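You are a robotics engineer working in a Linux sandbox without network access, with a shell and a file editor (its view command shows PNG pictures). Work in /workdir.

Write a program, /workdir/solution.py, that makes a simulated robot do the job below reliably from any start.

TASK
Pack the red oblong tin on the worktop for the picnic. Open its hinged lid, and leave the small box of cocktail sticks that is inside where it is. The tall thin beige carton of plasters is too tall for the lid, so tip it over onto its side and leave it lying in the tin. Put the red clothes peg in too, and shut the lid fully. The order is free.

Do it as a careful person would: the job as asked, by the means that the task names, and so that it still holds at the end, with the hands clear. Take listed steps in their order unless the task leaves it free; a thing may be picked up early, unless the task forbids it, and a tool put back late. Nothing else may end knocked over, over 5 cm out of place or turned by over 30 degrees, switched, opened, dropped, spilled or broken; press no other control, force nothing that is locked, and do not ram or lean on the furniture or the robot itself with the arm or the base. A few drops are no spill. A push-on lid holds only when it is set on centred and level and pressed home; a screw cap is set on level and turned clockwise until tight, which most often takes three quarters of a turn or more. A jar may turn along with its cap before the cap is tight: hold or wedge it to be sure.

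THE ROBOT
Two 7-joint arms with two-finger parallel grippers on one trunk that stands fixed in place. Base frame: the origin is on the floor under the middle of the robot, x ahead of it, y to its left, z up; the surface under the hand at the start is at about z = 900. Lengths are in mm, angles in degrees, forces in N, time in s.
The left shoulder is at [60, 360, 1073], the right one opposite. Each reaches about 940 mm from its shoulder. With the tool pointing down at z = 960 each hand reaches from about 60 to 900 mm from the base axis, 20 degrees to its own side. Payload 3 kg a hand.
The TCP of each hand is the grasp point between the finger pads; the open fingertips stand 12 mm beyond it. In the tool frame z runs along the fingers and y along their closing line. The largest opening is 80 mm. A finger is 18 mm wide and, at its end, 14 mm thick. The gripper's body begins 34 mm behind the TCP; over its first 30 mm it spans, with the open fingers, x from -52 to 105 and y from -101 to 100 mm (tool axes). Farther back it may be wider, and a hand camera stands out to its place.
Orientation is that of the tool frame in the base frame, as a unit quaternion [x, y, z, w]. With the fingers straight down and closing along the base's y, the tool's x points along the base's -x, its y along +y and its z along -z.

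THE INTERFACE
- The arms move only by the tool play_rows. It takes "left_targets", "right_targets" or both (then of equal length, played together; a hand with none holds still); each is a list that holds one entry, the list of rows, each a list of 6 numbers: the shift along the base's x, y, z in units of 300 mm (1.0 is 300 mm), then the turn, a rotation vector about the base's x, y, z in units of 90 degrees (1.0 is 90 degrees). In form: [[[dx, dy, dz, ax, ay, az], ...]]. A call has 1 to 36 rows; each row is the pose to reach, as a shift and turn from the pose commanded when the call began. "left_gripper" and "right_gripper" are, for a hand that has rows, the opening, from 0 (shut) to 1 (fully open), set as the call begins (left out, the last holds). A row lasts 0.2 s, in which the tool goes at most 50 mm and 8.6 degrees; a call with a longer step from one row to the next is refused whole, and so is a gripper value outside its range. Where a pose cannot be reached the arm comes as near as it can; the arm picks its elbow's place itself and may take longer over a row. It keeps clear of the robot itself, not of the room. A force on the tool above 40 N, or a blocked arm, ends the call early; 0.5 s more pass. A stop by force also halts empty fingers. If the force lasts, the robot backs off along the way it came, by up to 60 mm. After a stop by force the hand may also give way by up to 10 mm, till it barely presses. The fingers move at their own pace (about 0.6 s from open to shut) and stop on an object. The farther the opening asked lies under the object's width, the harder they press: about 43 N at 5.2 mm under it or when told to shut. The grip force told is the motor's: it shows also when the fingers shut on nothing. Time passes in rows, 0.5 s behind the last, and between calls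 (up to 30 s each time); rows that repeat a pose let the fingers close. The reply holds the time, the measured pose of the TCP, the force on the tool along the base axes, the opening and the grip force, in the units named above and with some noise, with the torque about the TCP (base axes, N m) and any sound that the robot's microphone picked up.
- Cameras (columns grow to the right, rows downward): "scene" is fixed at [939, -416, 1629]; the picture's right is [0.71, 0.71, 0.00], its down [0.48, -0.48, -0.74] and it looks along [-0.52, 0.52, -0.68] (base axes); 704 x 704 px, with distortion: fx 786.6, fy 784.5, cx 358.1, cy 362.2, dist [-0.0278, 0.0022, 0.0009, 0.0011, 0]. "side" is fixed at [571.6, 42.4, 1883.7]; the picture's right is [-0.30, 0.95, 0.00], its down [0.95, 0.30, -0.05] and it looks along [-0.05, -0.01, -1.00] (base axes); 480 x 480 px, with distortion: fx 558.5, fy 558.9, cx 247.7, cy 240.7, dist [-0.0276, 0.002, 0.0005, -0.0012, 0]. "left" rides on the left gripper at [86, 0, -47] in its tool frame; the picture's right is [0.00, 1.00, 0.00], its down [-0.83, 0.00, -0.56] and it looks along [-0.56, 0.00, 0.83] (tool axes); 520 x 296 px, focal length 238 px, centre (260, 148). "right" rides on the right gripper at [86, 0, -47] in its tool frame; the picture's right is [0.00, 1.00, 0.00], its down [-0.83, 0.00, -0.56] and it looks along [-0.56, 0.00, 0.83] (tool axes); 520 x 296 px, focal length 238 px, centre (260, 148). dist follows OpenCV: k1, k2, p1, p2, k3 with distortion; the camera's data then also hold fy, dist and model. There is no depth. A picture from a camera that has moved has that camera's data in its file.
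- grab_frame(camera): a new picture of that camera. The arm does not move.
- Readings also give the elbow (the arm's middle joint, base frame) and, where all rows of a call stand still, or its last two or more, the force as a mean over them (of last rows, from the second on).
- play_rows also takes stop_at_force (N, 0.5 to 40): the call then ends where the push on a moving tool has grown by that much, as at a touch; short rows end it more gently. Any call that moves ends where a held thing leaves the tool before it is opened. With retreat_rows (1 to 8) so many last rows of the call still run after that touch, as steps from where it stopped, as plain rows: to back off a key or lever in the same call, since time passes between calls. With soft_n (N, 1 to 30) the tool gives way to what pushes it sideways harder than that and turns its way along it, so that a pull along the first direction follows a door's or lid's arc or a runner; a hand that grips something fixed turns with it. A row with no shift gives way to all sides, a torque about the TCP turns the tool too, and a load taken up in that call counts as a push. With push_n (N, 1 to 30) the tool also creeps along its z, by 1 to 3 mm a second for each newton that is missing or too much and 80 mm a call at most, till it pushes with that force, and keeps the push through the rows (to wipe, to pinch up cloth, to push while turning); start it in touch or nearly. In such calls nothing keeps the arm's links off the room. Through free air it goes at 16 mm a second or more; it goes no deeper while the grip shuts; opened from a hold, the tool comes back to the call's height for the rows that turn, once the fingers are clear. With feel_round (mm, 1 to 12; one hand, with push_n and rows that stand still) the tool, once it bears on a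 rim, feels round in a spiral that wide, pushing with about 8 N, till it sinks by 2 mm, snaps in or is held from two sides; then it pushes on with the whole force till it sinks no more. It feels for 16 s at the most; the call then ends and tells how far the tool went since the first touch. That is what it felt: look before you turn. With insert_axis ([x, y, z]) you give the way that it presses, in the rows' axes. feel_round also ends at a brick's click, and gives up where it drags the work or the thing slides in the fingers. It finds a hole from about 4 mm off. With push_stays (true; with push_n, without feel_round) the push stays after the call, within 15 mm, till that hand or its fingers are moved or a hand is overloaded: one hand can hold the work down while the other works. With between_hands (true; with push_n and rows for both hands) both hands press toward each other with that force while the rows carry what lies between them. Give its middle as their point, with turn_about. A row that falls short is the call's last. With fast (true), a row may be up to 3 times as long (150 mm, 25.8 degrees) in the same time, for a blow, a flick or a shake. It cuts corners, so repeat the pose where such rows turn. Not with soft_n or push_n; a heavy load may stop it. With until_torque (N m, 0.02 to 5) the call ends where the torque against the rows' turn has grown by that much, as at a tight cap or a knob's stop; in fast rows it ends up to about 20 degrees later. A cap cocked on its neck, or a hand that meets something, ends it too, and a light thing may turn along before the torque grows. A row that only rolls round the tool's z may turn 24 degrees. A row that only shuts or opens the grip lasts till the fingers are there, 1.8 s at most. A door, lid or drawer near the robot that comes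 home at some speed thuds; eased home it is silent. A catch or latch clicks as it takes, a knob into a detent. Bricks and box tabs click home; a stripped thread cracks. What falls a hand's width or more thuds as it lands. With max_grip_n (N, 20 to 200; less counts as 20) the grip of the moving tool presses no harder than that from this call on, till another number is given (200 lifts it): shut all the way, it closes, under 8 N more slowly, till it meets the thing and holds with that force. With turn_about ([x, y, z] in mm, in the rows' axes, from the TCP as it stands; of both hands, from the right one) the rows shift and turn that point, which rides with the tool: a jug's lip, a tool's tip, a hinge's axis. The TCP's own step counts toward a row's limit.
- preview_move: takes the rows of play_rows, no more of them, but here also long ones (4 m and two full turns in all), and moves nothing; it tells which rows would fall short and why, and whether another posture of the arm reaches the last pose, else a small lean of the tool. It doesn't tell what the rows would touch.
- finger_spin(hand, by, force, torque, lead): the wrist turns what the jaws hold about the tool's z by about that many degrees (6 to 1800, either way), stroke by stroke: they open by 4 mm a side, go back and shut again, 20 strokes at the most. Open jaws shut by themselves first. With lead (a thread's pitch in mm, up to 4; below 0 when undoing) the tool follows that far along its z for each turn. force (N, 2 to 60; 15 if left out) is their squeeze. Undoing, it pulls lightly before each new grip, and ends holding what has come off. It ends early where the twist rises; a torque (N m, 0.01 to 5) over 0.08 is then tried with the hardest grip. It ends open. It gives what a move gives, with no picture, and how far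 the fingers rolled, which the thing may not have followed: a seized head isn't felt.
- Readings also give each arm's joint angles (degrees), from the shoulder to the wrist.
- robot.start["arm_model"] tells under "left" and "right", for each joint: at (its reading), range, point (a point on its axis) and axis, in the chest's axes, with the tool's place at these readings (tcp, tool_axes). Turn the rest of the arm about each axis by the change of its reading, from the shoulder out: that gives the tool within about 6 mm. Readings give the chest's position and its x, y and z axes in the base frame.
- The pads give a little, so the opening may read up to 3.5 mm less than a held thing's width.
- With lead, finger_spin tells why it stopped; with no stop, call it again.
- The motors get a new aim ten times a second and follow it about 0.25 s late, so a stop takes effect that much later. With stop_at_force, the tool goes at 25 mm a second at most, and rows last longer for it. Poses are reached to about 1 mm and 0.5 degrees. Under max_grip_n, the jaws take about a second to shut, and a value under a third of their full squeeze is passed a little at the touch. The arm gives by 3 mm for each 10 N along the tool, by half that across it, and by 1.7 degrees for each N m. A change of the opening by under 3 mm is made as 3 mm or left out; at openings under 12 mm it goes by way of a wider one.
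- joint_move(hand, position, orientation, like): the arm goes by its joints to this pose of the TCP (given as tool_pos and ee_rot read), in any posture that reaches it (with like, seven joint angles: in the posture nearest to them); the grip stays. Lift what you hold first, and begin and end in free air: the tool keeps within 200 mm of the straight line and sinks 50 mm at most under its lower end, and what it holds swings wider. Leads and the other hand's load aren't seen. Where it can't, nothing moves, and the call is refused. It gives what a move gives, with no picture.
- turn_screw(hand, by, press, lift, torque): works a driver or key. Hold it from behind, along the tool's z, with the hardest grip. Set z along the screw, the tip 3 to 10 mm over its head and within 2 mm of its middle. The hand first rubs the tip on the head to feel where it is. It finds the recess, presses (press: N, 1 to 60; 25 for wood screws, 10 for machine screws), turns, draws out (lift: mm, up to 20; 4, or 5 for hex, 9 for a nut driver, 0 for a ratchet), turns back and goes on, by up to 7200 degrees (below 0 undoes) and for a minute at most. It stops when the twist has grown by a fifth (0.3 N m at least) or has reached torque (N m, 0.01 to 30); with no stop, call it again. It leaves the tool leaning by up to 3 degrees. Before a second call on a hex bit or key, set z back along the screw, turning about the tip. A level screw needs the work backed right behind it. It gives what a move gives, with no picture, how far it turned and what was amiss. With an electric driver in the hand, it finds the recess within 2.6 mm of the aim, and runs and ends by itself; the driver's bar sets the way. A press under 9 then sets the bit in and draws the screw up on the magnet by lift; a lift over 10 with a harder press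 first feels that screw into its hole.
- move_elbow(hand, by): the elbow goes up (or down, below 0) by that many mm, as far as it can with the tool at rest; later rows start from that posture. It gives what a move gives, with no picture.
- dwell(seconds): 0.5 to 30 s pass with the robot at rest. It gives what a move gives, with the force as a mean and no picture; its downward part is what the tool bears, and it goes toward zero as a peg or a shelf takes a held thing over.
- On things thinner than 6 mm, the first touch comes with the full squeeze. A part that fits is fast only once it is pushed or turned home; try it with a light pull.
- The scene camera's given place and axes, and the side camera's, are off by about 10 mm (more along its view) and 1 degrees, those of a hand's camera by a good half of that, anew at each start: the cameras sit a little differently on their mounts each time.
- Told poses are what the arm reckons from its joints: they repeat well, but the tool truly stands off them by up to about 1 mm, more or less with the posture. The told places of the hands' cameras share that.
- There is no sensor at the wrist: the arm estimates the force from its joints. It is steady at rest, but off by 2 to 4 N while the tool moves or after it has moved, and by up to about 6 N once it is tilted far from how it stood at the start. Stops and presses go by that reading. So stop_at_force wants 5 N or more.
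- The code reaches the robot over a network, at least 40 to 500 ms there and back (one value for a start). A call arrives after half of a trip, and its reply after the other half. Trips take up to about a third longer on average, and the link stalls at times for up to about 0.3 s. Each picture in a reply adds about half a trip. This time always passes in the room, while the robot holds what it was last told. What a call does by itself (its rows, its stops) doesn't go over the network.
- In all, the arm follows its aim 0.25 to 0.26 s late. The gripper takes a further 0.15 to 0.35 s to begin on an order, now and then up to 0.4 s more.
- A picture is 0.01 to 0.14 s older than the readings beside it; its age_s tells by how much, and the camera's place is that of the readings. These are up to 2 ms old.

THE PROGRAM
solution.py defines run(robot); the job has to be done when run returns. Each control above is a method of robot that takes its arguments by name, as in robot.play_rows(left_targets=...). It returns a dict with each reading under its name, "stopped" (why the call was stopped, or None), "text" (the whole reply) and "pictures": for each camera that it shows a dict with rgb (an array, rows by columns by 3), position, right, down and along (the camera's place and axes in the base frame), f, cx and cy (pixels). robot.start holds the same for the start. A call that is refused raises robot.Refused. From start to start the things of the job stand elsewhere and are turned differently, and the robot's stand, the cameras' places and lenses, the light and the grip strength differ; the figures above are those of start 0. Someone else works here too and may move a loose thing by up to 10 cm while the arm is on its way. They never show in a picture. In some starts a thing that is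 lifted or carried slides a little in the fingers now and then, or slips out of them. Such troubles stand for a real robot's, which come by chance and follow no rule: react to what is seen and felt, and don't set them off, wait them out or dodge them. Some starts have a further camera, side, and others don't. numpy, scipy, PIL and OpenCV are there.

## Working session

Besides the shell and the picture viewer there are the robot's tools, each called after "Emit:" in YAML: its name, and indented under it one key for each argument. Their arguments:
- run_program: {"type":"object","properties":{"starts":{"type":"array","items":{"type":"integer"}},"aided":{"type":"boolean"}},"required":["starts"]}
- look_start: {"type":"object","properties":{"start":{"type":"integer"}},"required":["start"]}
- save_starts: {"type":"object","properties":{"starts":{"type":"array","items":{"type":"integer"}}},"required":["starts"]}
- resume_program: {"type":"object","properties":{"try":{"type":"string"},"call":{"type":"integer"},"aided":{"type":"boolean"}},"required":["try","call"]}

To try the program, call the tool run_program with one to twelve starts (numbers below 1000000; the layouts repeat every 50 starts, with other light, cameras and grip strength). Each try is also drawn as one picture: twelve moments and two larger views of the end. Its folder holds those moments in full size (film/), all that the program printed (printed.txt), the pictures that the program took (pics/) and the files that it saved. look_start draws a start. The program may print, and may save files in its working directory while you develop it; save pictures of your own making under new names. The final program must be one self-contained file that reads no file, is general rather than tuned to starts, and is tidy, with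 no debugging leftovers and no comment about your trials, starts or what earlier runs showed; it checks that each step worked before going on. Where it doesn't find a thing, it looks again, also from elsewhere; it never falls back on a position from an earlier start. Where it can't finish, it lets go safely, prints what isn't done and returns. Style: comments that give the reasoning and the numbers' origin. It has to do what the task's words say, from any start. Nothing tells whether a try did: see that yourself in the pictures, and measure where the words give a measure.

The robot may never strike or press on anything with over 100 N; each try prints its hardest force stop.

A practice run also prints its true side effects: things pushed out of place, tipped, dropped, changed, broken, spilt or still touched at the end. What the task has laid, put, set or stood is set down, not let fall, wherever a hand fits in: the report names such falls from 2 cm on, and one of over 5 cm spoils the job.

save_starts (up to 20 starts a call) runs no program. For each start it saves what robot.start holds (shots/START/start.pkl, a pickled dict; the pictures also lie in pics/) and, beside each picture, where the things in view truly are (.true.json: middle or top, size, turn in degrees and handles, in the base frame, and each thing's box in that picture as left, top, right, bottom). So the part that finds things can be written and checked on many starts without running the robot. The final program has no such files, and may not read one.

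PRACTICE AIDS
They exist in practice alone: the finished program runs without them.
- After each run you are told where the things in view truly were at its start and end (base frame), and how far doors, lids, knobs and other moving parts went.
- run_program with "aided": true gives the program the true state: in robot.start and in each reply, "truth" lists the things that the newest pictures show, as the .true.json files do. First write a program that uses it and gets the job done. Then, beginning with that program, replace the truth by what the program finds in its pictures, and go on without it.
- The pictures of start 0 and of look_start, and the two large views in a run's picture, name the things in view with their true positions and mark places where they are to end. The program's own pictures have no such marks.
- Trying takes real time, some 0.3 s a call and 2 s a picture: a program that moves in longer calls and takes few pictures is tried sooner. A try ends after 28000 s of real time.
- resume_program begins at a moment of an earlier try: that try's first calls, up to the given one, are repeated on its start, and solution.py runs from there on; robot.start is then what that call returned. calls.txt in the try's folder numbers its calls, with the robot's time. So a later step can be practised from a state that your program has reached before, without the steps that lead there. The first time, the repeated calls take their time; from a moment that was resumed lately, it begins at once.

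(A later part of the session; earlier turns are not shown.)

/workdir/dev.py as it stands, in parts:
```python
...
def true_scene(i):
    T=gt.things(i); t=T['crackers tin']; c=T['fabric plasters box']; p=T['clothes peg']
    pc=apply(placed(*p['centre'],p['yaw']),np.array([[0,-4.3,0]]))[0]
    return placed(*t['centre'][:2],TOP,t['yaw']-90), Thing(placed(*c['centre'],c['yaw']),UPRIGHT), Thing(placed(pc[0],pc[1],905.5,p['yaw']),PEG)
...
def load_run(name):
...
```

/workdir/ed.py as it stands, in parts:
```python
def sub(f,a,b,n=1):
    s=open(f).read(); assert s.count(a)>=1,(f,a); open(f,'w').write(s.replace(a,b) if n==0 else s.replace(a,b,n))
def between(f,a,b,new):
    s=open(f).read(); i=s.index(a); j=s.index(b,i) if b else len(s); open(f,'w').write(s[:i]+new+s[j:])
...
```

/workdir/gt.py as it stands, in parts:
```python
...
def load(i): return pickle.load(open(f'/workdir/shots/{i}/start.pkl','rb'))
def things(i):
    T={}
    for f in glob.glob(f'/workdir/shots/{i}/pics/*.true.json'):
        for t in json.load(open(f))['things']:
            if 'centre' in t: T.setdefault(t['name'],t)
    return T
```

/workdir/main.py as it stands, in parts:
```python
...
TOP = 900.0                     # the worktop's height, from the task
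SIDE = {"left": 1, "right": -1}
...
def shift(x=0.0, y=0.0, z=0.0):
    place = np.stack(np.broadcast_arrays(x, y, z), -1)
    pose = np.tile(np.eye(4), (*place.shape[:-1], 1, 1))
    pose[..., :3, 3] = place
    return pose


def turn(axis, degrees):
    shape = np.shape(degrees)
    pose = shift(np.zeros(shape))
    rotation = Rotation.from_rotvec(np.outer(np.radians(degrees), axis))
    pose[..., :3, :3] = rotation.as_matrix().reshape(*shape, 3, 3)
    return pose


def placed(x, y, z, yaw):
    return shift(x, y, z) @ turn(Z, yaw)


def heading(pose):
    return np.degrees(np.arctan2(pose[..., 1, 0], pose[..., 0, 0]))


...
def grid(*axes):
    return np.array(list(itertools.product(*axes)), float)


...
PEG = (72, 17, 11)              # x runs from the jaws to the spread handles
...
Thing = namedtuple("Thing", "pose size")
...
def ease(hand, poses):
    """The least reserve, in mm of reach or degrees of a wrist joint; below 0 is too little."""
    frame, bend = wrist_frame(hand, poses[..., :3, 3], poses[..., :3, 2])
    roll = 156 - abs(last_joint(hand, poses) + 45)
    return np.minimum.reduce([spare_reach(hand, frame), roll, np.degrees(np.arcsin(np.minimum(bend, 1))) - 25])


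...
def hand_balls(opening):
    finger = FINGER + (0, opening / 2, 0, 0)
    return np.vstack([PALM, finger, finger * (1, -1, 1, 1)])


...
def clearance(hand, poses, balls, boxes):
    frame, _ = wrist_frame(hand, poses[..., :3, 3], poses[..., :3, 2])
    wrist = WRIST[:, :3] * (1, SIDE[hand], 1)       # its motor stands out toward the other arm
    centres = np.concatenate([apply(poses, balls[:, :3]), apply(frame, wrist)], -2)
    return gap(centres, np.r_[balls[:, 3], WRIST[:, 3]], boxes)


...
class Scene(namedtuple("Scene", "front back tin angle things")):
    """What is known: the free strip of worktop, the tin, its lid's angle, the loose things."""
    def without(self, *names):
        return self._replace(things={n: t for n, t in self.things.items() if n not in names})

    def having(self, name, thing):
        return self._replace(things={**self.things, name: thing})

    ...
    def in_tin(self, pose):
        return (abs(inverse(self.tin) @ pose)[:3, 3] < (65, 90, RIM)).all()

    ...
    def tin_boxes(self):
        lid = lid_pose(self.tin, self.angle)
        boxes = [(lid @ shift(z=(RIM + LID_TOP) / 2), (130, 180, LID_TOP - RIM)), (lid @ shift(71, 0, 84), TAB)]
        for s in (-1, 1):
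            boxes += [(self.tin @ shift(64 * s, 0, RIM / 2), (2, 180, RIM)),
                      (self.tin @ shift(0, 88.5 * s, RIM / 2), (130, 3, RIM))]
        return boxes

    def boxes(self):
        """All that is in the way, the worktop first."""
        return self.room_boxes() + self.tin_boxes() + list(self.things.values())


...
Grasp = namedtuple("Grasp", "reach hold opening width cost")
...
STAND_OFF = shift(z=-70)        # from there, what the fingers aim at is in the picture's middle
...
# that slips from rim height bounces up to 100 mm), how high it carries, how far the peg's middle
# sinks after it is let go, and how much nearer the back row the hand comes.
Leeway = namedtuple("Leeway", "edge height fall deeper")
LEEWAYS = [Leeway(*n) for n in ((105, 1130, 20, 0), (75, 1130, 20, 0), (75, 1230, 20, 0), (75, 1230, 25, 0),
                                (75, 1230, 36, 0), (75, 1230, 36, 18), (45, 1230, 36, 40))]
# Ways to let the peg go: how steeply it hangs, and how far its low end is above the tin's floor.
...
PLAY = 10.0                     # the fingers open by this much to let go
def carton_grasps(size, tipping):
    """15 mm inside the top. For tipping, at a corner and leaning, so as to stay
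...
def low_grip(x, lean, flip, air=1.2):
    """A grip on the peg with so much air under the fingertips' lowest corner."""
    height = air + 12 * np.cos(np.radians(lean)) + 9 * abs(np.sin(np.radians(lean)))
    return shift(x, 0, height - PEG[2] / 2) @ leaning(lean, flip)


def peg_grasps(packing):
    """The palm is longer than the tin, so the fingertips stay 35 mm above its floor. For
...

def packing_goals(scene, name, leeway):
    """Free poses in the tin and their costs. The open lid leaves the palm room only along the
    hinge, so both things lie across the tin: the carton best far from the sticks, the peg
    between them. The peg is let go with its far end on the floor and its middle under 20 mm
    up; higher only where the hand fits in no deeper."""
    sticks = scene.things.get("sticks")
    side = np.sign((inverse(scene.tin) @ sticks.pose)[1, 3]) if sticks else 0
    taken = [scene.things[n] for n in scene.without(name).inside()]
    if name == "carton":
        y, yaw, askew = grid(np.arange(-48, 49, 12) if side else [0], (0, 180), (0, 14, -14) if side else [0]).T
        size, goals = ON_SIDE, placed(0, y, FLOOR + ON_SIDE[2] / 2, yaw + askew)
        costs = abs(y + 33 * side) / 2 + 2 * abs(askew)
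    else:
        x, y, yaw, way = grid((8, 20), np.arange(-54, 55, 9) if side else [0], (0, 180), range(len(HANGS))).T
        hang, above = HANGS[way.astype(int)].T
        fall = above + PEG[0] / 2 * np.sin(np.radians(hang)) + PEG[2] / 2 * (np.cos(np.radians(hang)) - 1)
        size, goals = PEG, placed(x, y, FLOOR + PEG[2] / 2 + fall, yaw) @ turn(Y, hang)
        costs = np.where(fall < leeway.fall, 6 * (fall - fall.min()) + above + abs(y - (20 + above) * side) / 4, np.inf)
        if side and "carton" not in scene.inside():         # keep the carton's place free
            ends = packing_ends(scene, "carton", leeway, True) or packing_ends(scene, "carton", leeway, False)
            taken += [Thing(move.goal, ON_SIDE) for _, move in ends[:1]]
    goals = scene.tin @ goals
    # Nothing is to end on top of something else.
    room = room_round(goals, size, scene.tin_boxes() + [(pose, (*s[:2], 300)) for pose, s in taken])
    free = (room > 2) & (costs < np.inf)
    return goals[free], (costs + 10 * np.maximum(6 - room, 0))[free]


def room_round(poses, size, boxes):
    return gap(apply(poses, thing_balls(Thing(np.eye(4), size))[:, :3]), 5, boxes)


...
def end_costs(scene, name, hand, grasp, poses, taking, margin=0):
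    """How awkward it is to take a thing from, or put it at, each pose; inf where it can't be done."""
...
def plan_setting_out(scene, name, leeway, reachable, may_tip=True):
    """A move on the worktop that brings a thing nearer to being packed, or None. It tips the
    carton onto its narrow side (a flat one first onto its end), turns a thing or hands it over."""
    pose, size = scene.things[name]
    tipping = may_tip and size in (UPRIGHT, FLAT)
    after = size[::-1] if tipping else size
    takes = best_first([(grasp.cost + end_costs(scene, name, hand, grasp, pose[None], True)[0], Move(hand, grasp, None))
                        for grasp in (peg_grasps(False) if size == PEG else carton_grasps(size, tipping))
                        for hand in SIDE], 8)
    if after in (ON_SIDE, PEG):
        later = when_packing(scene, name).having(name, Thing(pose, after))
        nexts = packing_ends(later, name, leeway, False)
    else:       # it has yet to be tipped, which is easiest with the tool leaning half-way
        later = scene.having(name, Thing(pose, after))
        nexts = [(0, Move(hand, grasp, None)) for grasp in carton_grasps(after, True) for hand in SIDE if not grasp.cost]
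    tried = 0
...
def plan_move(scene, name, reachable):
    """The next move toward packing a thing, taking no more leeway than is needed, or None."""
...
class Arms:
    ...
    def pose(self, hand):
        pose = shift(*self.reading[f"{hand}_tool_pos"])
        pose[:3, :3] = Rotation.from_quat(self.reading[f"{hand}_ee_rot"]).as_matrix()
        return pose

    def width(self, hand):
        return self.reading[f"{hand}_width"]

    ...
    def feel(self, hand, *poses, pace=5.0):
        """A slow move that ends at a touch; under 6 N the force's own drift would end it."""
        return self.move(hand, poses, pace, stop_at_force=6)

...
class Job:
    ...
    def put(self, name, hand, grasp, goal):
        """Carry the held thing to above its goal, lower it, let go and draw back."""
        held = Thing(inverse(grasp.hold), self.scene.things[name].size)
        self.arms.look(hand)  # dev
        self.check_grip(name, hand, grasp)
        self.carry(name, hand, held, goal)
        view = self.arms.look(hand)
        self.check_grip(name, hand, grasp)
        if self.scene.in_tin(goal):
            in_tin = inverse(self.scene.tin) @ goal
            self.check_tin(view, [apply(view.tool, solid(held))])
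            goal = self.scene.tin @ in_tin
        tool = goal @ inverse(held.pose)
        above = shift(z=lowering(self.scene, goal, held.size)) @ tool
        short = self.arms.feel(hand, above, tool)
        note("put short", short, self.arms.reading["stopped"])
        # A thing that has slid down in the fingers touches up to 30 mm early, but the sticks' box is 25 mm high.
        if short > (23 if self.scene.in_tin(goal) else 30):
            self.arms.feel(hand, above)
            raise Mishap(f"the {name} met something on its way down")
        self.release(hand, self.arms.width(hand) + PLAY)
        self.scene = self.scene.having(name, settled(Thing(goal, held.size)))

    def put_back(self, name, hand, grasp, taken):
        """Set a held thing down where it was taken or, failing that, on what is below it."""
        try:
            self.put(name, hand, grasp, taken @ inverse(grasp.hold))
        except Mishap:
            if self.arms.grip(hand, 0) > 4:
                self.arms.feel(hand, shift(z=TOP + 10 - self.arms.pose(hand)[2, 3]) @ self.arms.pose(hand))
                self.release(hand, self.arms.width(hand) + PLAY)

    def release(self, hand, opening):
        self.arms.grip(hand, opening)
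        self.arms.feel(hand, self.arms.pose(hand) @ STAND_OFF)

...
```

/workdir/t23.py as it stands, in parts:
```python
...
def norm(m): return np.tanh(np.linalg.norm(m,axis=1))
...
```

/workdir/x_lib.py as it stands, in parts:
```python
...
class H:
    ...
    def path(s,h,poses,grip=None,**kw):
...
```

View /workdir/my/a.png

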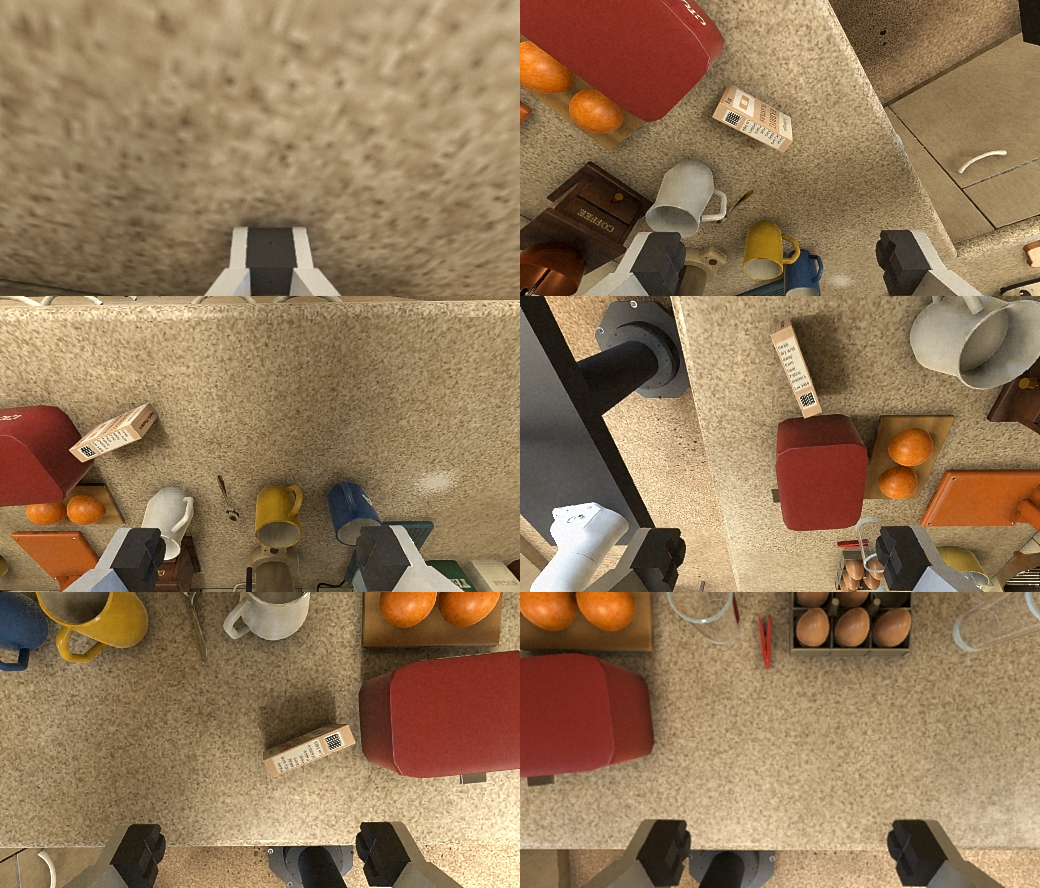

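```bash
cd /workdir && cat > t28.py <<'EOF'
# all moves of the peg by the other person, over the runs so far
from dev import *
n=0; out=[]
for r in sorted(glob.glob('runs/02[1-9]_*')+glob.glob('runs/01[7-9]_*')):
    try: V,C=load_run(r[5:])
    except Exception as e: continue
    n+=1; last=None; gripped=False
    ev=[]
    for i,(name,k,o) in enumerate(C):
        if name=='play_rows':
            for h in SIDE:
                if h+'_targets' in k and last is not None:
                    d=np.linalg.norm(np.array(o[h+'_tool_pos'])-last[0])
                    if d<60 and 4<o[h+'_width']<75 and o[h+'_grip_force']>5: gripped=True
        for x in o.get('truth') or []:
            if x['name']=='clothes peg' and 'centre' in x:
                p=np.array(x['centre'])
                if last is not None and not gripped and np.linalg.norm(p-last[0])>15 and p[2]<908 and last[0][2]<908:
                    ev.append((i,last[0][:2].tolist(),p[:2].tolist(),round(np.linalg.norm(p-last[0])),(x['yaw']-last[1]+180)%360-180))
                if last is None or np.linalg.norm(p-last[0])>15 and p[2]<908: gripped=False
                last=(p,x['yaw']); break
    if ev: print(r[5:],ev)
print(n)
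EOF
python3 t28.py; grep -n "" runs/024_start202/log.txt | sed -n 1,60p | cut -c1-170 | grep -i -E "peg|MISHAP"
```

```text
017_start1 [(88, [674.0, -158.0], [635.0, -116.0], 57, -19.0)]
017_start6 [(76, [680.0, -153.0], [643.0, -208.0], 66, 0.0)]
018_start67 [(88, [681.0, -364.0], [706.0, -427.0], 68, 8.0)]
018_start76 [(46, [663.0, -365.0], [645.0, -375.0], 21, -6.0), (47, [645.0, -375.0], [614.0, -392.0], 35, -6.0)]
019_start67 [(115, [584.0, -196.0], [633.0, -273.0], 91, -32.0)]
019_start81 [(92, [632.0, -282.0], [704.0, -317.0], 80, 25.0)]
019_start82 [(48, [736.0, -298.0], [649.0, -259.0], 95, 14.0)]
021_start159 [(90, [618.0, -364.0], [557.0, -331.0], 69, -18.0)]
021_start161 [(92, [619.0, -124.0], [610.0, -220.0], 96, 18.0)]
022_start164 [(69, [695.0, -216.0], [693.0, -292.0], 76, 18.0)]
022_start165 [(44, [734.0, -397.0], [737.0, -354.0], 43, -18.0), (45, [737.0, -354.0], [740.0, -315.0], 39, -19.0)]
022_start171 [(46, [557.0, -464.0], [591.0, -510.0], 57, -12.0)]
022_start172 [(43, [753.0, -444.0], [744.0, -409.0], 36, -8.0), (44, [744.0, -409.0], [740.0, -393.0], 16, -4.0)]
023_start176 [(92, [618.0, -163.0], [673.0, -204.0], 69, 18.0)]
023_start178 [(91, [618.0, -124.0], [540.0, -172.0], 92, -10.0)]
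024_start188 [(47, [774.0, -166.0], [777.0, -190.0], 24, 7.0), (48, [777.0, -190.0], [783.0, -238.0], 48, 12.0)]
024_start201 [(50, [740.0, -244.0], [813.0, -230.0], 74, -17.0)]
024_start202 [(92, [609.0, -437.0], [677.0, -469.0], 75, 18.0)]
82
3:   34 v7 peg (615.9 -168.5 905.5|-28.0 p-0.0)h11 0.73
12:  121 v12 move peg right (619.0 -440.0 905.5|135.0 p-0.0) 21.00 (623.2 -444.2 913.2|135.0 p-0.0)
13:  126 v13 peg (615.9 -168.0 905.5|-28.0 p-0.0)h11 0.69 (615.9 -168.0 905.5|-28.0 p-0.0)h11 0.69
18:  157 v17 peg (612.8 -433.8 905.5|133.0 p-0.0)h11 0.74 (612.7 -433.7 905.5|133.0 p-0.0)h11 0.74
27:  214 v20 move peg right (642.7 -26.1 928.2|83.7 p33.0) 0 (640.6 -45.0 952.1|-96.3 p-7.0)
28:  222 v21 peg (610.0 -431.2 905.5|133.0 p-0.0)h11 0.57 (613.9 -435.6 905.5|132.3 p-0.0)h11 0.44
30:  232 v21 MISHAP the fingers met something on their way to the peg
34:  304 v30 inside peg (550.8 -64.2 909.5|131.5 p-0.0)h11 0.08 (55.6 -69.8 9.5|-132.4 p-0.0)
36:  304 v30 peg (679.5 -465.0 905.5|150.8 p-0.0)h11 0.63
37:  326 v30 move peg right (664.0 -160.0 905.5|90.0 p-0.0) 12.00 (664.0 -166.0 913.2|-90.0 p0.0)
38:  332 v31 peg (678.0 -463.5 905.5|150.8 p-0.0)h11 0.65 (678.0 -463.5 905.5|150.8 p-0.0)h11 0.65
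43:  358 v35 peg (663.8 -155.5 905.5|88.8 p-0.0)h11 0.73 (663.8 -155.5 905.5|88.8 p-0.0)h11 0.73
44:  358 v35 move peg right (643.2 -26.3 928.2|-96.2 p33.0) 0 (645.3 -7.3 952.1|-96.2 p7.0)
45:  370 v36 peg (664.0 -157.2 905.5|88.8 p-0.0)h11 0.75 (664.0 -157.2 905.5|88.8 p-0.0)h11 0.75
52:  409 v40 inside peg (642.5 -22.0 909.5|-97.1 p-0.0)h11 0.74 (4.3 17.4 9.5|-1.3 p-0.0)
```

```bash
cd /workdir && cat plan_all.sh; cat gt.py | head -30; cat > t29.py <<'EOF'
# how often can a peg that was moved by 55-100 mm not be gripped at all?
from dev import *
ROW=[((840,252),(122,86),130),((860,20),(120,190),0),((826,458),(115,78),150),((850,350),(135,26),10),((819,584),(115,78),-160),
     ((840,-170),(70,67),0),((830,-530),(68,65),0),((850,-350),(164,112),-90),((840,-670),(76,72),0),((930,-480),(62,59),0)]
row=[(placed(*c,930,y),(*s,100)) for c,s,y in ROW]
def samples(n=25):
    rng=np.random.default_rng(0)
    for i in range(40):
        tin,c,p=true_scene(i)
        sc=Scene(512,800,tin,0.0,{'carton':c,'peg':p}); k=0
        while k<n:
            a,d=rng.uniform(0,6.283),rng.uniform(55,100)
            q=shift(d*np.cos(a),d*np.sin(a))@p.pose@turn(Z,rng.uniform(-30,30))
            if room_round(q[None],PEG,row+sc.tin_boxes()+[c,(tin@shift(z=40),(130,180,80))])[0]<8 or q[0,3]<525: continue
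            k+=1; yield i,sc.having('peg',Thing(q,PEG))
if __name__=='__main__':
    bad=[];n=0
    for i,sc in samples():
        n+=1; pose=sc.things['peg'].pose
        s=sc._replace(back=sc.back+40)
        if not any(end_costs(s,'peg',h,g,pose[None],True)[0]<np.inf for h in ('right','left') for g in peg_grasps(False)+peg_grasps(True)):
            bad.append((i,sc)); print(i,pose[:2,3].round(),round(heading(pose)),'tin gap',room_round(pose[None],PEG,sc.tin_boxes()).round())
    print(len(bad),n)
EOF
time python3 t29.py
```

```text
export OMP_NUM_THREADS=1; python3 -c "import dev"; (timeout 1500 python3 t5.py $(seq 0 2 39) > my/p0.txt 2>&1 & sleep 2; timeout 1500 python3 t5.py $(seq 1 2 39) > my/p1.txt 2>&1; wait); sort -n my/p0.txt my/p1.txt > my/p.txt
import pickle, json, glob, os, numpy as np
def load(i): return pickle.load(open(f'/workdir/shots/{i}/start.pkl','rb'))
def things(i):
    T={}
    for f in glob.glob(f'/workdir/shots/{i}/pics/*.true.json'):
        for t in json.load(open(f))['things']:
            if 'centre' in t: T.setdefault(t['name'],t)
    return T
1 [ 813. -244.] -5 tin gap [171.]
1 [ 811. -250.] 1 tin gap [181.]
2 [ 579. -118.] -34 tin gap [21.]
2 [ 661. -117.] -15 tin gap [20.]
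7 [ 735. -152.] -50 tin gap [20.]
7 [ 773. -122.] -66 tin gap [21.]
7 [766. -94.] -93 tin gap [21.]
7 [ 769. -126.] -49 tin gap [11.]
13 [ 592. -380.] -167 tin gap [8.]
13 [ 588. -385.] -158 tin gap [10.]
16 [ 736. -171.] -161 tin gap [23.]
16 [ 739. -168.] -172 tin gap [21.]
16 [ 734. -171.] 178 tin gap [21.]
17 [ 556. -115.] -86 tin gap [10.]
30 [ 564. -135.] -104 tin gap [14.]
30 [593. -20.] -100 tin gap [8.]
30 [585.  20.] -106 tin gap [24.]
32 [ 747. -210.] -20 tin gap [30.]
32 [ 769. -225.] -41 tin gap [48.]
35 [ 731. -201.] 102 tin gap [34.]
35 [ 737. -208.] 92 tin gap [47.]
35 [ 718. -180.] 74 tin gap [25.]
35 [ 734. -208.] 96 tin gap [43.]
38 [769. -95.] 63 tin gap [9.]
38 [ 731. -117.] 39 tin gap [27.]
38 [ 742. -117.] 17 tin gap [40.]
38 [ 740. -107.] 40 tin gap [20.]
39 [ 771. -181.] -77 tin gap [32.]
39 [ 776. -167.] -67 tin gap [30.]
39 [ 655. -222.] -44 tin gap [9.]
39 [ 783. -218.] -35 tin gap [34.]
31 1000
real	0m29.275s
user	0m29.346s
sys	0m0.088s
```

```bash
cd /workdir && cat t5.py; cat sim_all.sh; cat my/p.txt | cut -c1-200 | head -42
```

```text
from dev import *
def scene_of(i):
    tin,c,p=true_scene(i)
    d=pickle.load(open('my/d.pkl','rb'))[i]
    return Scene(510+d,800+d,tin,0.,{'carton':c,'peg':p})
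ok=lambda h,w:True
def lev(sc,n,m):
    for k,(_,hi,_,dp) in [(0,LEEWAYS[0]),(1,LEEWAYS[2]),(2,LEEWAYS[-2]),(3,LEEWAYS[-1])]:
        s2=sc._replace(back=sc.back+dp)
        if sc.in_tin(m.goal): s2=when_packing(s2,n)
        if end_costs(s2,n,m.hand,m.grasp,m.goal[None],False)[0]<np.inf and end_costs(s2,n,m.hand,m.grasp,sc.things[n].pose[None],True)[0]<np.inf and whole_way(s2,n,m,hi): return k
def desc(sc,n,m):
    k=lev(sc,n,m); k='' if k==0 else '!%s'%k
    if sc.in_tin(m.goal):
        y=(inverse(sc.tin)@m.goal)[1,3]
        return ('C%s%.0fd%.0f'%(m.hand[0],m.grasp.cost,35-m.grasp.hold[2,3]) if n=='carton' else 'P%s%.0f'%(m.hand[0],m.goal[2,3]-909.5))+'@%.0f'%y+k
    return '%s%s%.0f'%(n[0],m.hand[0],m.grasp.cost)+k+('e%.0f'%(m.goal[0,3]-sc.front) if m.goal[0,3]-sc.front<100 else '')
def after(sc,n,m):
    t=settled(Thing(m.goal,sc.things[n].size))
    if sc.in_tin(t.pose): t.pose[2,3]=TOP+FLOOR+t.size[2]/2
    return sc.having(n,t)
def stage(sc):
    out=''
    for _ in range(5):
        for n in('carton','peg'):
            m=plan_move(sc,n,ok)
            if m is None: out+=' %s-none'%n
            elif not sc.in_tin(m.goal):
                out+=' '+desc(sc,n,m); sc=after(sc,n,m); break
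        else: break
    return sc,out
def pack(s2):
    out=''
    for _ in range(7):
        W=[n for n in ('peg','carton') if n not in s2.inside()]
        if not W: return out
        if len(W)==2 and carton_first(s2): W=W[::-1]
        for n in W:
            m=plan_move(s2,n,ok)
            if m: out+=' '+desc(s2,n,m); s2=after(s2,n,m); break
        else: break
    return out+' FAILS'
def opened(sc,sd=1): return sc._replace(angle=OPEN).having('sticks',Thing(sc.tin@shift(0,63*sd,16.5),STICKS))
if __name__=='__main__':
  for i in map(int,sys.argv[1:]):
    sc=scene_of(i); t0=time.time(); out='%d (%.0f %.0f %.0f)'%(i,*sc.tin[:2,3],heading(sc.tin))
    sc,o=stage(sc); out+=o
    for mn,a,e in ((leading,0,68),(pushing,68,104),(shutting,105,0)):
        try: out+=' %.1s%d/%d'%plan_lid(sc._replace(angle=a),mn,e,ok)
        except GiveUp: out+=' LIDFAILS'
    for sd in (1,-1)[:1+(i%4==2)]: out+=' |'+pack(opened(sc,sd))
    print(out,'%.0fs'%(time.time()-t0),flush=True)
export OMP_NUM_THREADS=1; python3 -c "import dev"; (python3 t12.py $1 $(seq $2 2 $3) > my/s0.txt 2>&1 & sleep 2; python3 t12.py $1 $(seq $(($2+1)) 2 $3) > my/s1.txt 2>&1; wait); sort -n my/s0.txt my/s1.txt > my/s_$1.txt
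0 (595 -84 52) cr10 pr16 l-10/180 r0/0 r0/0 | Pl19@18 Cl0d19@-36 8s
1 (703 23 -175) cl0 pr11 l10/0 l20/0 l30/180 | Pl19@18 Cl0d22@-36 6s
2 (626 -14 -96) cl0 pr21 l-10/0 l-10/0 l-10/0 | Pr19@18 Cr0d22@-36 | Pr19@-18 Cr0d22@36 28s
3 (698 -178 67) cl10 pr60!2 r0/0 r-10/0 r0/0 | Pr34@27!1 Cr23d19@-12 25s
4 (566 -116 -164) cl0 l0/0 r-10/180 r0/0 | Pr19@18 cr0 Cr0d19@-36 30s
5 (590 23 -171) cl10 l-10/0 l0/0 l10/0 | Pr19@18 Cl0d22@-36 8s
6 (707 175 -84) cl5e75 cr0 pr3 l-10/0 l-10/0 l-10/0 | Pl19@18 Cl23d19@-36 | Pl19@-18 Cl23d19@12 29s
7 (656 -20 77) cl10 pr30 pl26 r-10/0 r-10/0 r-10/0 | Pl19@18 Cl0d19@-36 12s
8 (628 70 -146) cl0 pr60!2 l-10/0 l0/0 l10/0 | Pr19@18 Cl0d22@-36 11s
9 (562 -197 -6) cl10 pr8 r0/0 r0/0 l-10/0 | Pr19@18 Cr5d19@-36 8s
10 (682 -53 15) cr10 pl12e75 r-10/0 r-10/0 l-10/0 | Cl0d15@24 Pr34@-27 | Cl0d15@36 Pr34@-27 45s
11 (597 67 7) cl10 pr21 l0/0 l-10/0 l0/0 | Pr19@18 Cl5d19@-36 7s
12 (576 58 -176) cl0 pr8 l-10/0 l0/0 l0/0 | Pr19@18 Cl0d22@-36 7s
13 (593 -261 172) cl10 pr17 r-10/0 r-10/0 r0/0 | Pr19@18 Cr0d22@-36 12s
14 (627 34 36) cl5 l0/0 l-10/0 l-10/180 | Pr19@18 Cl5d15@-36 | Pr19@-18 Cl0d15@36 8s
15 (614 -118 -85) cr5 pr26 r-10/180 r-10/180 l-10/0 | Pr19@18 Cr0d22@-36 17s
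16 (682 -39 -122) cr10 pr26 r0/180 r20/180 r20/180 | Pr19@18 Cr0d22@-36 29s
17 (660 -53 -86) cr0 pr3 r-10/180 l-20/0 l-10/0 | Pr19@18 Cr0d22@-36 13s
18 (659 58 172) cl5 pl3 l0/0 l10/0 l20/0 | Pl19@18 Cl0d22@-36 | Pl19@-18 Cl0d22@36 12s
19 (670 -54 -101) cl10 r0/180 r10/180 l-10/0 | Pr19@18 Cr0d19@-36 17s
20 (663 69 -18) cl0 l-10/0 l0/0 l0/0 | Pr19@0 Cl5d19@-36 7s
21 (577 46 -173) cl5 pr8 l-10/0 l0/0 l0/0 | Pr19@18 Cl0d22@-36 8s
22 (653 -20 -122) cr10 pr30!3 pr26 l-10/0 l-10/0 l10/0 | Pr19@18 Cr0d19@-36 | Pr19@-18 Cr0d19@36 28s
23 (673 104 -55) cl0 pr16 l-10/0 l-10/0 l0/0 | Pr19@-9 Cr0d22@-36 8s
24 (703 33 22) cl5 l-10/0 l-10/0 l-10/0 | pr3 Pl19@27 Cl5d19@0 19s
25 (651 38 127) cl10 pr8 l0/180 l10/180 r30/0 | Pr19@18 Cl0d22@-36 8s
26 (566 9 -180) cl10 pr8 l-10/0 l0/0 r10/0 | Pr19@18 Cl0d22@-36 | Pr19@-18 Cl0d22@36 23s
27 (639 128 -88) cl0 pr8 l0/0 l-10/0 l0/0 | Pr19@9 Cr0d22@-36 17s
28 (605 62 145) cl10 pr8 l-10/180 l0/180 r20/0 | Pr19@18 Cl0d19@-36 16s
29 (621 44 -131) cl5 pl12 l-10/0 l-10/0 l0/0 | Pr19@18 cl5 Cl0d22@-36 50s
30 (668 -67 -11) cl0 pl65e75 r-10/0 r-10/0 l-10/0 | pr8 Pr19@-45 Cl14d19@-12 | pr8 Pr20@-18 Cl14d15@36 18s
31 (565 -141 -91) cl10 pr3 l-10/0 l-10/0 l-10/0 | Pr19@18 Cr5d15@-36 7s
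32 (629 -94 -161) cr5 pr11 r-10/180 r10/180 r10/0 | Pr19@18 Cl9d19@-36 7s
33 (603 -65 47) cl10 l-10/180 l-10/180 l0/180 | Pr19@18 Cl0d19@-36 8s
34 (676 -96 -125) cl5 r0/180 r10/180 r20/180 | Pr19@18 Cr0d22@-36 | Pr19@-18 Cr0d22@12 12s
35 (620 -89 -122) cr10 r-10/180 r0/180 r10/180 | Pr19@18 Cr0d22@-36 51s
36 (661 74 -2) cl5 pr3 l0/0 l-10/0 l0/0 | Pl20@18 Cl9d15@-36 5s
37 (594 -114 132) cl0 pr60 pr8 r-10/0 r-10/0 r-10/0 | Pr19@18 Cl0d22@-36 39s
38 (689 12 19) cl0 pr21 l-10/0 l-10/0 l-10/0 | Pr19@27 Cl5d19@0 | Pr19@-9 Cl0d15@36 11s
39 (637 -119 82) cl5 pr26!3 pr26 r0/0 r-10/0 r0/0 | Pl19@18 Cl5d19@-24 8s
```

```bash
cd /workdir && cat > t30.py <<'EOF'
from t29 import *
import pickle
if not os.path.exists('my/bad.pkl'):
    bad=[]
    for i,sc in samples(60):
        pose=sc.things['peg'].pose; s=sc._replace(back=sc.back+40)
        if not any(end_costs(s,'peg',h,g,pose[None],True)[0]<np.inf for h in ('right','left') for g in peg_grasps(False)+peg_grasps(True)):
            bad.append((i,tuple(sc[:4]),{n:tuple(t) for n,t in sc.things.items()}))
    pickle.dump(bad,open('my/bad.pkl','wb'))
bad=[(i,Scene(*s,{n:Thing(*t) for n,t in T.items()})) for i,s,T in pickle.load(open('my/bad.pkl','rb'))]
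print(len(bad),'of 2400')
def G(xs,askews,leans,lim=57):
    return [Grasp(shift(x)@turn(Z,a)@low_grip(0,l,f),shift(x)@low_grip(0,l,f),max(40+0.6*abs(a),0),12,0) for x in xs for a in askews for l in leans for f in (0,180) if abs(a)+abs(l)<lim]
A=range(-54,55,18)
sets={'x-22 askew':G([-22],A,(0,20,-20,35)),'x-29 askew':G([-29],A,(0,20,-20,-26,35)),'x+10':G([10],A,(0,20,-20,35)),'x+26':G([26],A,(0,20,-20,35)),'x+26 straight':G([26],[0],(0,20,-20,35,45)),
 'fine':G([-6],range(-54,55,9),(0,10,-10,20,-20,35)),'-35':G([-6,-22],A,(-35,)),'45':G([-6,-22],[0],(45,)),
 'len':[Grasp(p,p,80,72,0) for l in (10,-10,-35,45,-45) for f in (0,180) for p in [turn(Z,90)@low_grip(0,l,f)]]}
res={}
for k,gs in sets.items():
    res[k]={j for j,(i,sc) in enumerate(bad) if any(end_costs(sc._replace(back=840),'peg',h,g,sc.things['peg'].pose[None],True)[0]<np.inf for h in ('right','left') for g in gs)}
    print(k,len(gs),len(res[k]))
left=set(range(len(bad)))
while True:
    k=max(res,key=lambda k:len(res[k]&left))
    if not res[k]&left: break
    left-=res[k]; print('add',k,'left',len(left))
for j in left:
    i,sc=bad[j]; pose=sc.things['peg'].pose
    print(i,pose[:2,3].round(),round(heading(pose)),'tin gap',room_round(pose[None],PEG,sc.tin_boxes()).round())
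EOF
time python3 t30.py
```

```text
88 of 2400
x-22 askew 40 11
x-29 askew 46 15
x+10 40 22
x+26 40 37
x+26 straight 10 17
fine 116 7
-35 12 4
45 4 1
len 10 31
add x+26 left 51
add x-29 askew left 38
add len left 33
add x+10 left 30
1 [ 818. -242.] 1 tin gap [174.]
7 [ 768. -127.] -95 tin gap [30.]
7 [ 758. -102.] -83 tin gap [9.]
7 [ 760. -133.] -78 tin gap [16.]
7 [778. -94.] -68 tin gap [19.]
7 [ 785. -120.] -85 tin gap [40.]
7 [ 755. -138.] -91 tin gap [18.]
11 [648. -42.] 176 tin gap [10.]
11 [594. -52.] -156 tin gap [10.]
15 [ 820. -460.] 22 tin gap [297.]
16 [ 752. -163.] 178 tin gap [12.]
30 [584.  -4.] -119 tin gap [11.]
32 [ 804. -235.] 2 tin gap [87.]
35 [ 728. -181.] 126 tin gap [15.]
35 [ 741. -200.] 68 tin gap [58.]
38 [ 794. -108.] 28 tin gap [48.]
38 [ 824. -104.] 22 tin gap [56.]
38 [ 819. -102.] 19 tin gap [51.]
38 [ 723. -117.] 18 tin gap [34.]
38 [ 816. -103.] 18 tin gap [51.]
38 [ 838. -106.] 26 tin gap [65.]
38 [ 757. -102.] 31 tin gap [25.]
38 [ 762. -103.] 54 tin gap [17.]
38 [ 716. -103.] 15 tin gap [17.]
38 [ 722. -114.] 16 tin gap [30.]
38 [743. -93.] 35 tin gap [10.]
39 [ 806. -239.] -22 tin gap [63.]
39 [ 782. -219.] -41 tin gap [34.]
39 [ 793. -220.] -27 tin gap [44.]
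39 [ 763. -183.] -46 tin gap [12.]
real	2m19.740s
user	2m19.520s
sys	0m0.090s
```

```bash
cd /workdir && cat ed.py && grep -n "peg_grasps\|LEEWAYS\|Leeway" parts/*.py && grep -n "176" -r /dev/null; grep -n "" runs/023_start176/log.txt | cut -c1-200 | sed -n 24,40p; cat tail_lid.py | head -40
```

```text
def sub(f,a,b,n=1):
    s=open(f).read(); assert s.count(a)>=1,(f,a); open(f,'w').write(s.replace(a,b) if n==0 else s.replace(a,b,n))
def between(f,a,b,new):
    s=open(f).read(); i=s.index(a); j=s.index(b,i) if b else len(s); open(f,'w').write(s[:i]+new+s[j:])
B,T,V,F,A,P,R,J=['/workdir/parts/%s.py'%n for n in '10_base 20_things 30_view 40_find 50_arm 60_plan 70_robot 80_job'.split()]
parts/60_plan.py:56:Leeway = namedtuple("Leeway", "edge height fall deeper")
parts/60_plan.py:57:LEEWAYS = [Leeway(*n) for n in ((105, 1130, 20, 0), (75, 1130, 20, 0), (75, 1230, 20, 0), (75, 1230, 25, 0),
parts/60_plan.py:81:def peg_grasps(packing):
parts/60_plan.py:195:    for hand, grasp in itertools.product(SIDE, peg_grasps(True) if name == "peg" else carton_grasps(ON_SIDE, False)):
parts/60_plan.py:244:                        for grasp in (peg_grasps(False) if size == PEG else carton_grasps(size, tipping))
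parts/60_plan.py:288:    for leeway, planner in [*itertools.product(LEEWAYS, (plan_packing, plan_setting_out)),
parts/60_plan.py:289:                            *itertools.product(LEEWAYS, [plan_shifting])]:
parts/60_plan.py:350:    for deeper, hand, (lean, flip) in itertools.product({leeway.deeper for leeway in LEEWAYS}, SIDE,
parts/80_job.py:212:        for leeway in LEEWAYS:
24:  193 v19 push short 0.83 None
25:  197 v20 tin (562.0 8.3 900.0|179.6 p-0.0) 104.60 0.68
26:  197 v20 inside sticks (562.5 -57.5 916.5|3.5 p-0.0)h25 0.73 (-1.0 65.7 16.5|-176.1 p-0.0)
27:  207 v20 move peg right (553.9 -9.7 928.2|-0.4 p33.0) 0 (534.8 -9.5 952.1|179.6 p-7.0)
28:  213 v21 peg (620.2 -159.8 905.5|135.4 p-0.0)h11 0.64 (620.3 -159.8 905.5|135.4 p-0.0)h11 0.64
29:  223 v22 width 6.10 10
30:  225 v23 width 6.10 10
31:  238 v24 width 6.10 10
32:  238 v24 tin (562.5 7.8 900.0|179.3 p-0.0) 96.20 0.68
33:  244 v24 put short 0.78 None
34:  252 v24 call 109  {'heard': 'thud'}
35:  256 v25 tin (562.5 7.3 900.0|179.3 p-0.0) 102.80 0.65
36:  256 v25 inside peg (515.4 -38.5 909.5|-85.7 p-0.0)h11 0.45 (46.5 46.3 9.5|95.1 p-0.0)
37:  262 v25 move carton left (563.0 43.2 939.0|179.3 p-0.0) 0.00 (563.0 43.2 952.0|179.3 p-0.0)
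38:  266 v26 carton (620.0 359.2 935.0|90.3 p-0.0)h70 0.69 (620.0 365.8 935.0|90.3 p-0.0)h70 0.52
39:  276 v27 width 24.30 25
40:  278 v28 width 24.30 25

_work = Job.work
def _lid_first(self):
    self.survey(0)
    sc = self.scene
    name = 'peg' if sc.things['peg'].pose[1, 3] > -300 and sc.tin[1, 3] < 0 else 'carton'
    pose, size = sc.things[name]
    after = size[::-1] if name == 'carton' else size
    rests = placed(sc.tin[0, 3] + 8, sc.tin[1, 3] + 12, ON_LID + 2 + after[2] / 2, np.arange(0, 360, 22.5))
    offers = []
    for grasp in (peg_grasps(False) if name == 'peg' else carton_grasps(size, True)):
        for hand in SIDE:
            c = grasp.cost + end_costs(sc, name, hand, grasp, pose[None], True)[0]
            goals = rests @ turn(Y, -90) @ turn(Z, 180 * (grasp.hold[0, 3] < 0)) if name == 'carton' else rests
            if c < np.inf:
                cs = c + end_costs(sc, name, hand, grasp, goals, False)
                offers.append((cs.min(), Move(hand, grasp, goals[np.argmin(cs)])))
    for _, m in best_first(offers, 5):
        way = whole_way(sc, name, m, 1230)
        if way and self.reachable(m.hand, way):
            self.take(name, m.hand, m.grasp); self.put(name, *m); note('ON LID', name); break
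    _work(self)
Job.work = _lid_first
```

```bash
cd /workdir && python3 - <<'EOF'
s=open('t30.py').read()
i=s.index("sets="); j=s.index("res={}")
s=s[:i]+"""LEN=lambda ls:[Grasp(p,p,80,72,0) for l in ls for f in (0,180) for p in [turn(Z,90)@low_grip(0,l,f)]]
sets={'ends20':G([26],A,(0,20,-20,-35))+G([-29],A,(0,20,-20,35)),'ends26':G([26],A,(0,26,-26),63)+G([-29],A,(0,26,-26),63),'ends30':G([29],A,(0,26,-26),63)+G([-29],A,(0,26,-26),63),
 'len-35':LEN([-35]),'len45':LEN([45,-45]),'len10':LEN([10,-10]),'len26':LEN([26,-26])}
"""+s[j:s.index("for j in left:")]+"""
for a in ('ends20','ends26','ends30'): print(a,len(res[a]|res['len-35']),len(res[a]|res['len-35']|res['len45']),len(res[a]|res['len26']|res['len-35']))
"""
open('t31.py','w').write(s)
EOF
python3 t31.py
```

```text
88 of 2400
ends20 80 41
ends26 68 46
ends30 68 48
len-35 2 28
len45 4 30
len10 4 4
len26 4 4
add ends30 left 40
add len45 left 35
add ends20 left 33
ends20 53 54 53
ends26 51 52 51
ends30 52 53 52
```

```bash
cd /workdir && python3 - <<'EOF'
from ed import *
between(P,'def peg_grasps(packing):','def packing_goals','''def peg_grasps(packing, by_ends=False):
    """The palm is longer than the tin, so the fingertips stay 35 mm above its floor. For
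    packing, the peg is thus taken by its jaws with the tool leaning, and then hangs down.
    Where room is short it may be taken askew (it turns as the fingers shut), end to end, or
    by_ends: by the very jaws or by the handles, which the fingers press together to 6 mm.

    The peg tapers, so it bears on the corner of each pad that points to its middle. Beyond
    a lean of 26 degrees that corner would ride over its upper edge and squeeze it out."""
    if packing:
        return [Grasp(grip, grip, 36, 10, 0) for grip in [low_grip(-29, -26, flip, 0.4) for flip in (0, 180)]]
    askews = range(-54, 55, 18)
    ways = grid((-29, 26), askews) if by_ends else [(-22, 0), *grid([-6], askews)]
    grasps = []
    for lean, flip in grid((0, 20, -20, 35, -35), (0, 180)):
        grip, lengthwise = low_grip(0, lean, flip), turn(Z, 90) @ low_grip(0, lean, flip)
        grasps += [Grasp(shift(x) @ turn(Z, askew) @ grip, shift(x) @ grip, 40 + 0.6 * abs(askew),
                         np.interp(x, (-29, -22, 0, 26), (10, 12, 12, 6)), abs(lean) / 4 + abs(askew) / 2 + abs(x) / 2)
                   for x, askew in ways if abs(askew) + abs(lean) < 57 and lean * np.sign(x) < 26]
        grasps.append(Grasp(lengthwise, lengthwise, 80, PEG[0], 60 + abs(lean) / 4))
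    return grasps


''')
sub(P,'''# sinks after it is let go, and how much nearer the back row the hand comes.
Leeway = namedtuple("Leeway", "edge height fall deeper")
LEEWAYS = [Leeway(*n) for n in ((105, 1130, 20, 0), (75, 1130, 20, 0), (75, 1230, 20, 0), (75, 1230, 25, 0),
                                (75, 1230, 36, 0), (75, 1230, 36, 18), (45, 1230, 36, 40))]''',
'''# sinks after it is let go, how much nearer the back row the hand comes, and taking the peg by an end.
Leeway = namedtuple("Leeway", "edge height fall deeper by_ends", defaults=[False])
LEEWAYS = [Leeway(*n) for n in ((105, 1130, 20, 0), (75, 1130, 20, 0), (75, 1230, 20, 0), (75, 1230, 25, 0),
                                (75, 1230, 36, 0), (75, 1230, 36, 18), (45, 1230, 36, 40), (75, 1230, 36, 40, True))]''')
sub(P,'''                        for grasp in (peg_grasps(False) if size == PEG else carton_grasps(size, tipping))
                        for hand in SIDE], 8)''','''                        for grasp in grasps for hand in SIDE], 8)''')
sub(P,'''    after = size[::-1] if tipping else size
''','''    after = size[::-1] if tipping else size
    grasps = peg_grasps(False, leeway.by_ends) if size == PEG else carton_grasps(size, tipping)
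''')
sub(J,'''        self.release(hand, self.arms.width(hand) + PLAY)
        self.scene = self.scene.having(name, settled''','''        self.release(hand, self.arms.width(hand) + PLAY if self.scene.in_tin(goal) else grasp.opening)
        self.scene = self.scene.having(name, settled''')
sub(J,'''                self.arms.feel(hand, shift(z=TOP + 10 - self.arms.pose(hand)[2, 3]) @ self.arms.pose(hand))
                self.release(hand, self.arms.width(hand) + PLAY)''','''                self.arms.feel(hand, shift(z=TOP + 10 - self.arms.pose(hand)[2, 3]) @ self.arms.pose(hand))
                self.release(hand, grasp.opening)''')
EOF
cat > t32.py <<'EOF'
from dev import *
V,C=load_run('024_start201')
s=V[25].scene; t=time.time()
m=plan_move(s,'peg',lambda *a:True); print(m and (m.hand,m.grasp.reach[:3,3],m.grasp.reach[:3,2],m.grasp.width,m.goal[:3,3]),time.time()-t)
EOF
python3 t32.py
```

```text
None 2.069042682647705
```

```bash
cd /workdir && cat >> t32.py <<'EOF'
sc=s._replace(back=s.back+40); pose=sc.things['peg'].pose
worktop,*others=sc.without('peg').boxes()
for g in peg_grasps(False,True):
    tool=pose@g.reach
    if tool[0,2]<0.2 or g.opening>55: continue
    ways=np.array([tool,shift(z=25)@tool,tool@STAND_OFF])
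    print(np.round(g.hold[:3,3]),np.round(tool[:3,2],2),np.round(tool[:3,0],2),'ease',ease('right',ways).round(),'room',clearance('right',ways,hand_balls(g.opening),others).round(1), end_costs(sc,'peg','right',g,pose[None],True))
EOF
python3 t32.py
```

```text
None 1.6425483226776123
[-29.   0.  10.] [ 0.33 -0.09 -0.94] [-0.91  0.24 -0.34] ease [ 9. 11. 13.] room [ 0.9  2.4 37.5] [inf]
[-29.   0.  10.] [ 0.34  0.02 -0.94] [-0.94 -0.05 -0.34] ease [5. 7. 9.] room [ 1.6  4.  45.4] [inf]
[-29.   0.  10.] [ 0.32  0.12 -0.94] [-0.88 -0.34 -0.34] ease [ 6.  8. 10.] room [-7.1 -7.1 33.2] [inf]
[26.  0. 10.] [ 0.33 -0.09 -0.94] [-0.91  0.24 -0.34] ease [16. 18. 19.] room [-45.4 -40.5 -17.4] [inf]
[26.  0. 10.] [ 0.34  0.02 -0.94] [-0.94 -0.05 -0.34] ease [12. 15. 15.] room [-34.7 -33.4  -9.5] [inf]
[26.  0. 10.] [ 0.32  0.12 -0.94] [-0.88 -0.34 -0.34] ease [13. 15. 16.] room [-46.2 -44.  -20.5] [inf]
[-29.   0.  10.] [ 0.33 -0.09 -0.94] [ 0.91 -0.24  0.34] ease [ 9. 11. 13.] room [-27.4  -6.1  37.4] [inf]
[-29.   0.  10.] [ 0.34  0.02 -0.94] [0.94 0.05 0.34] ease [5. 7. 9.] room [-29.5  -6.1  37. ] [inf]
[-29.   0.  10.] [ 0.32  0.12 -0.94] [0.88 0.34 0.34] ease [2. 2. 2.] room [-25.   -7.1  33.2] [inf]
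[26.  0. 10.] [ 0.33 -0.09 -0.94] [ 0.91 -0.24  0.34] ease [16. 18. 19.] room [-45.4 -40.5 -17.4] [inf]
[26.  0. 10.] [ 0.34  0.02 -0.94] [0.94 0.05 0.34] ease [12. 15. 15.] room [-34.7 -33.4  -9.5] [inf]
[26.  0. 10.] [ 0.32  0.12 -0.94] [0.88 0.34 0.34] ease [3. 3. 3.] room [-46.2 -44.  -20.5] [inf]
[26.  0. 11.] [ 0.55 -0.15 -0.82] [-0.79  0.21 -0.57] ease [-1.  0.  1.] room [-41.6 -41.6  -2.8] [inf]
[26.  0. 11.] [ 0.57  0.03 -0.82] [-0.82 -0.05 -0.57] ease [-11.  -9. -10.] room [-34.5 -34.5   5.6] [inf]
[26.  0. 11.] [ 0.53  0.21 -0.82] [-0.76 -0.3  -0.57] ease [-8. -6. -7.] room [-45.1 -45.1  -7.7] [inf]
[26.  0. 11.] [ 0.55 -0.15 -0.82] [ 0.79 -0.21  0.57] ease [-1.  0.  1.] room [-41.6 -41.6  -2.8] [inf]
[26.  0. 11.] [ 0.57  0.03 -0.82] [0.82 0.05 0.57] ease [-11.  -9. -10.] room [-34.5 -34.5   5.6] [inf]
[26.  0. 11.] [ 0.53  0.21 -0.82] [0.76 0.3  0.57] ease [-19. -16. -19.] room [-45.1 -45.1  -7.7] [inf]
```

```bash
cd /workdir && cat > t33.py <<'EOF'
from t29 import *
bad=[(i,Scene(*s,{n:Thing(*t) for n,t in T.items()})) for i,s,T in pickle.load(open('my/bad.pkl','rb'))]
TR=[((840,252),(122,86,111),130),((860,20),(120,190,11),0),((860,60),(70,70,47),0),((860,-20),(70,70,47),0),((826,458),(115,78,95),150),((819,584),(115,78,95),-160),
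     ((840,-170),(64,64,90),0),((830,-530),(62,62,110),0),((850,-350),(164,112,42),-90),((850,-350),(147,95,59),-90),((840,-670),(76,72,200),0),((930,-480),(62,59,85),0)]
true=[(placed(*c,TOP+s[2]/2,y),s) for c,s,y in TR]
gs=peg_grasps(False,True)
left=list(range(len(bad)))
for d in (40,50,60,75):
    pen=[]
    for j in list(left):
        i,sc=bad[j]; pose=sc.things['peg'].pose
        c,h,g=min(((g.cost+end_costs(sc._replace(back=800+d),'peg',h,g,pose[None],True)[0],h,g) for h in SIDE for g in gs),key=lambda o:o[0])
        if c<np.inf:
            left.remove(j); tool=pose@g.reach
            pen.append(clearance(h,np.array([tool,shift(z=25)@tool,tool@shift(z=-35)]),hand_balls(g.opening),true).min())
    print(d,len(pen),np.sort(pen).round()[:14],'left',len(left))
EOF
python3 t33.py
```

```text
40 53 [-8. -5. -4. -3. -3. -2. -1.  1.  2.  7.  8. 10. 10. 12.] left 35
50 9 [-17. -12. -11. -10. -10.  -7.  -3.  -2.  -0.] left 26
60 7 [-30. -22. -14. -11. -11.  -8.  -7.] left 19
75 3 [-40. -20. -14.] left 16
```

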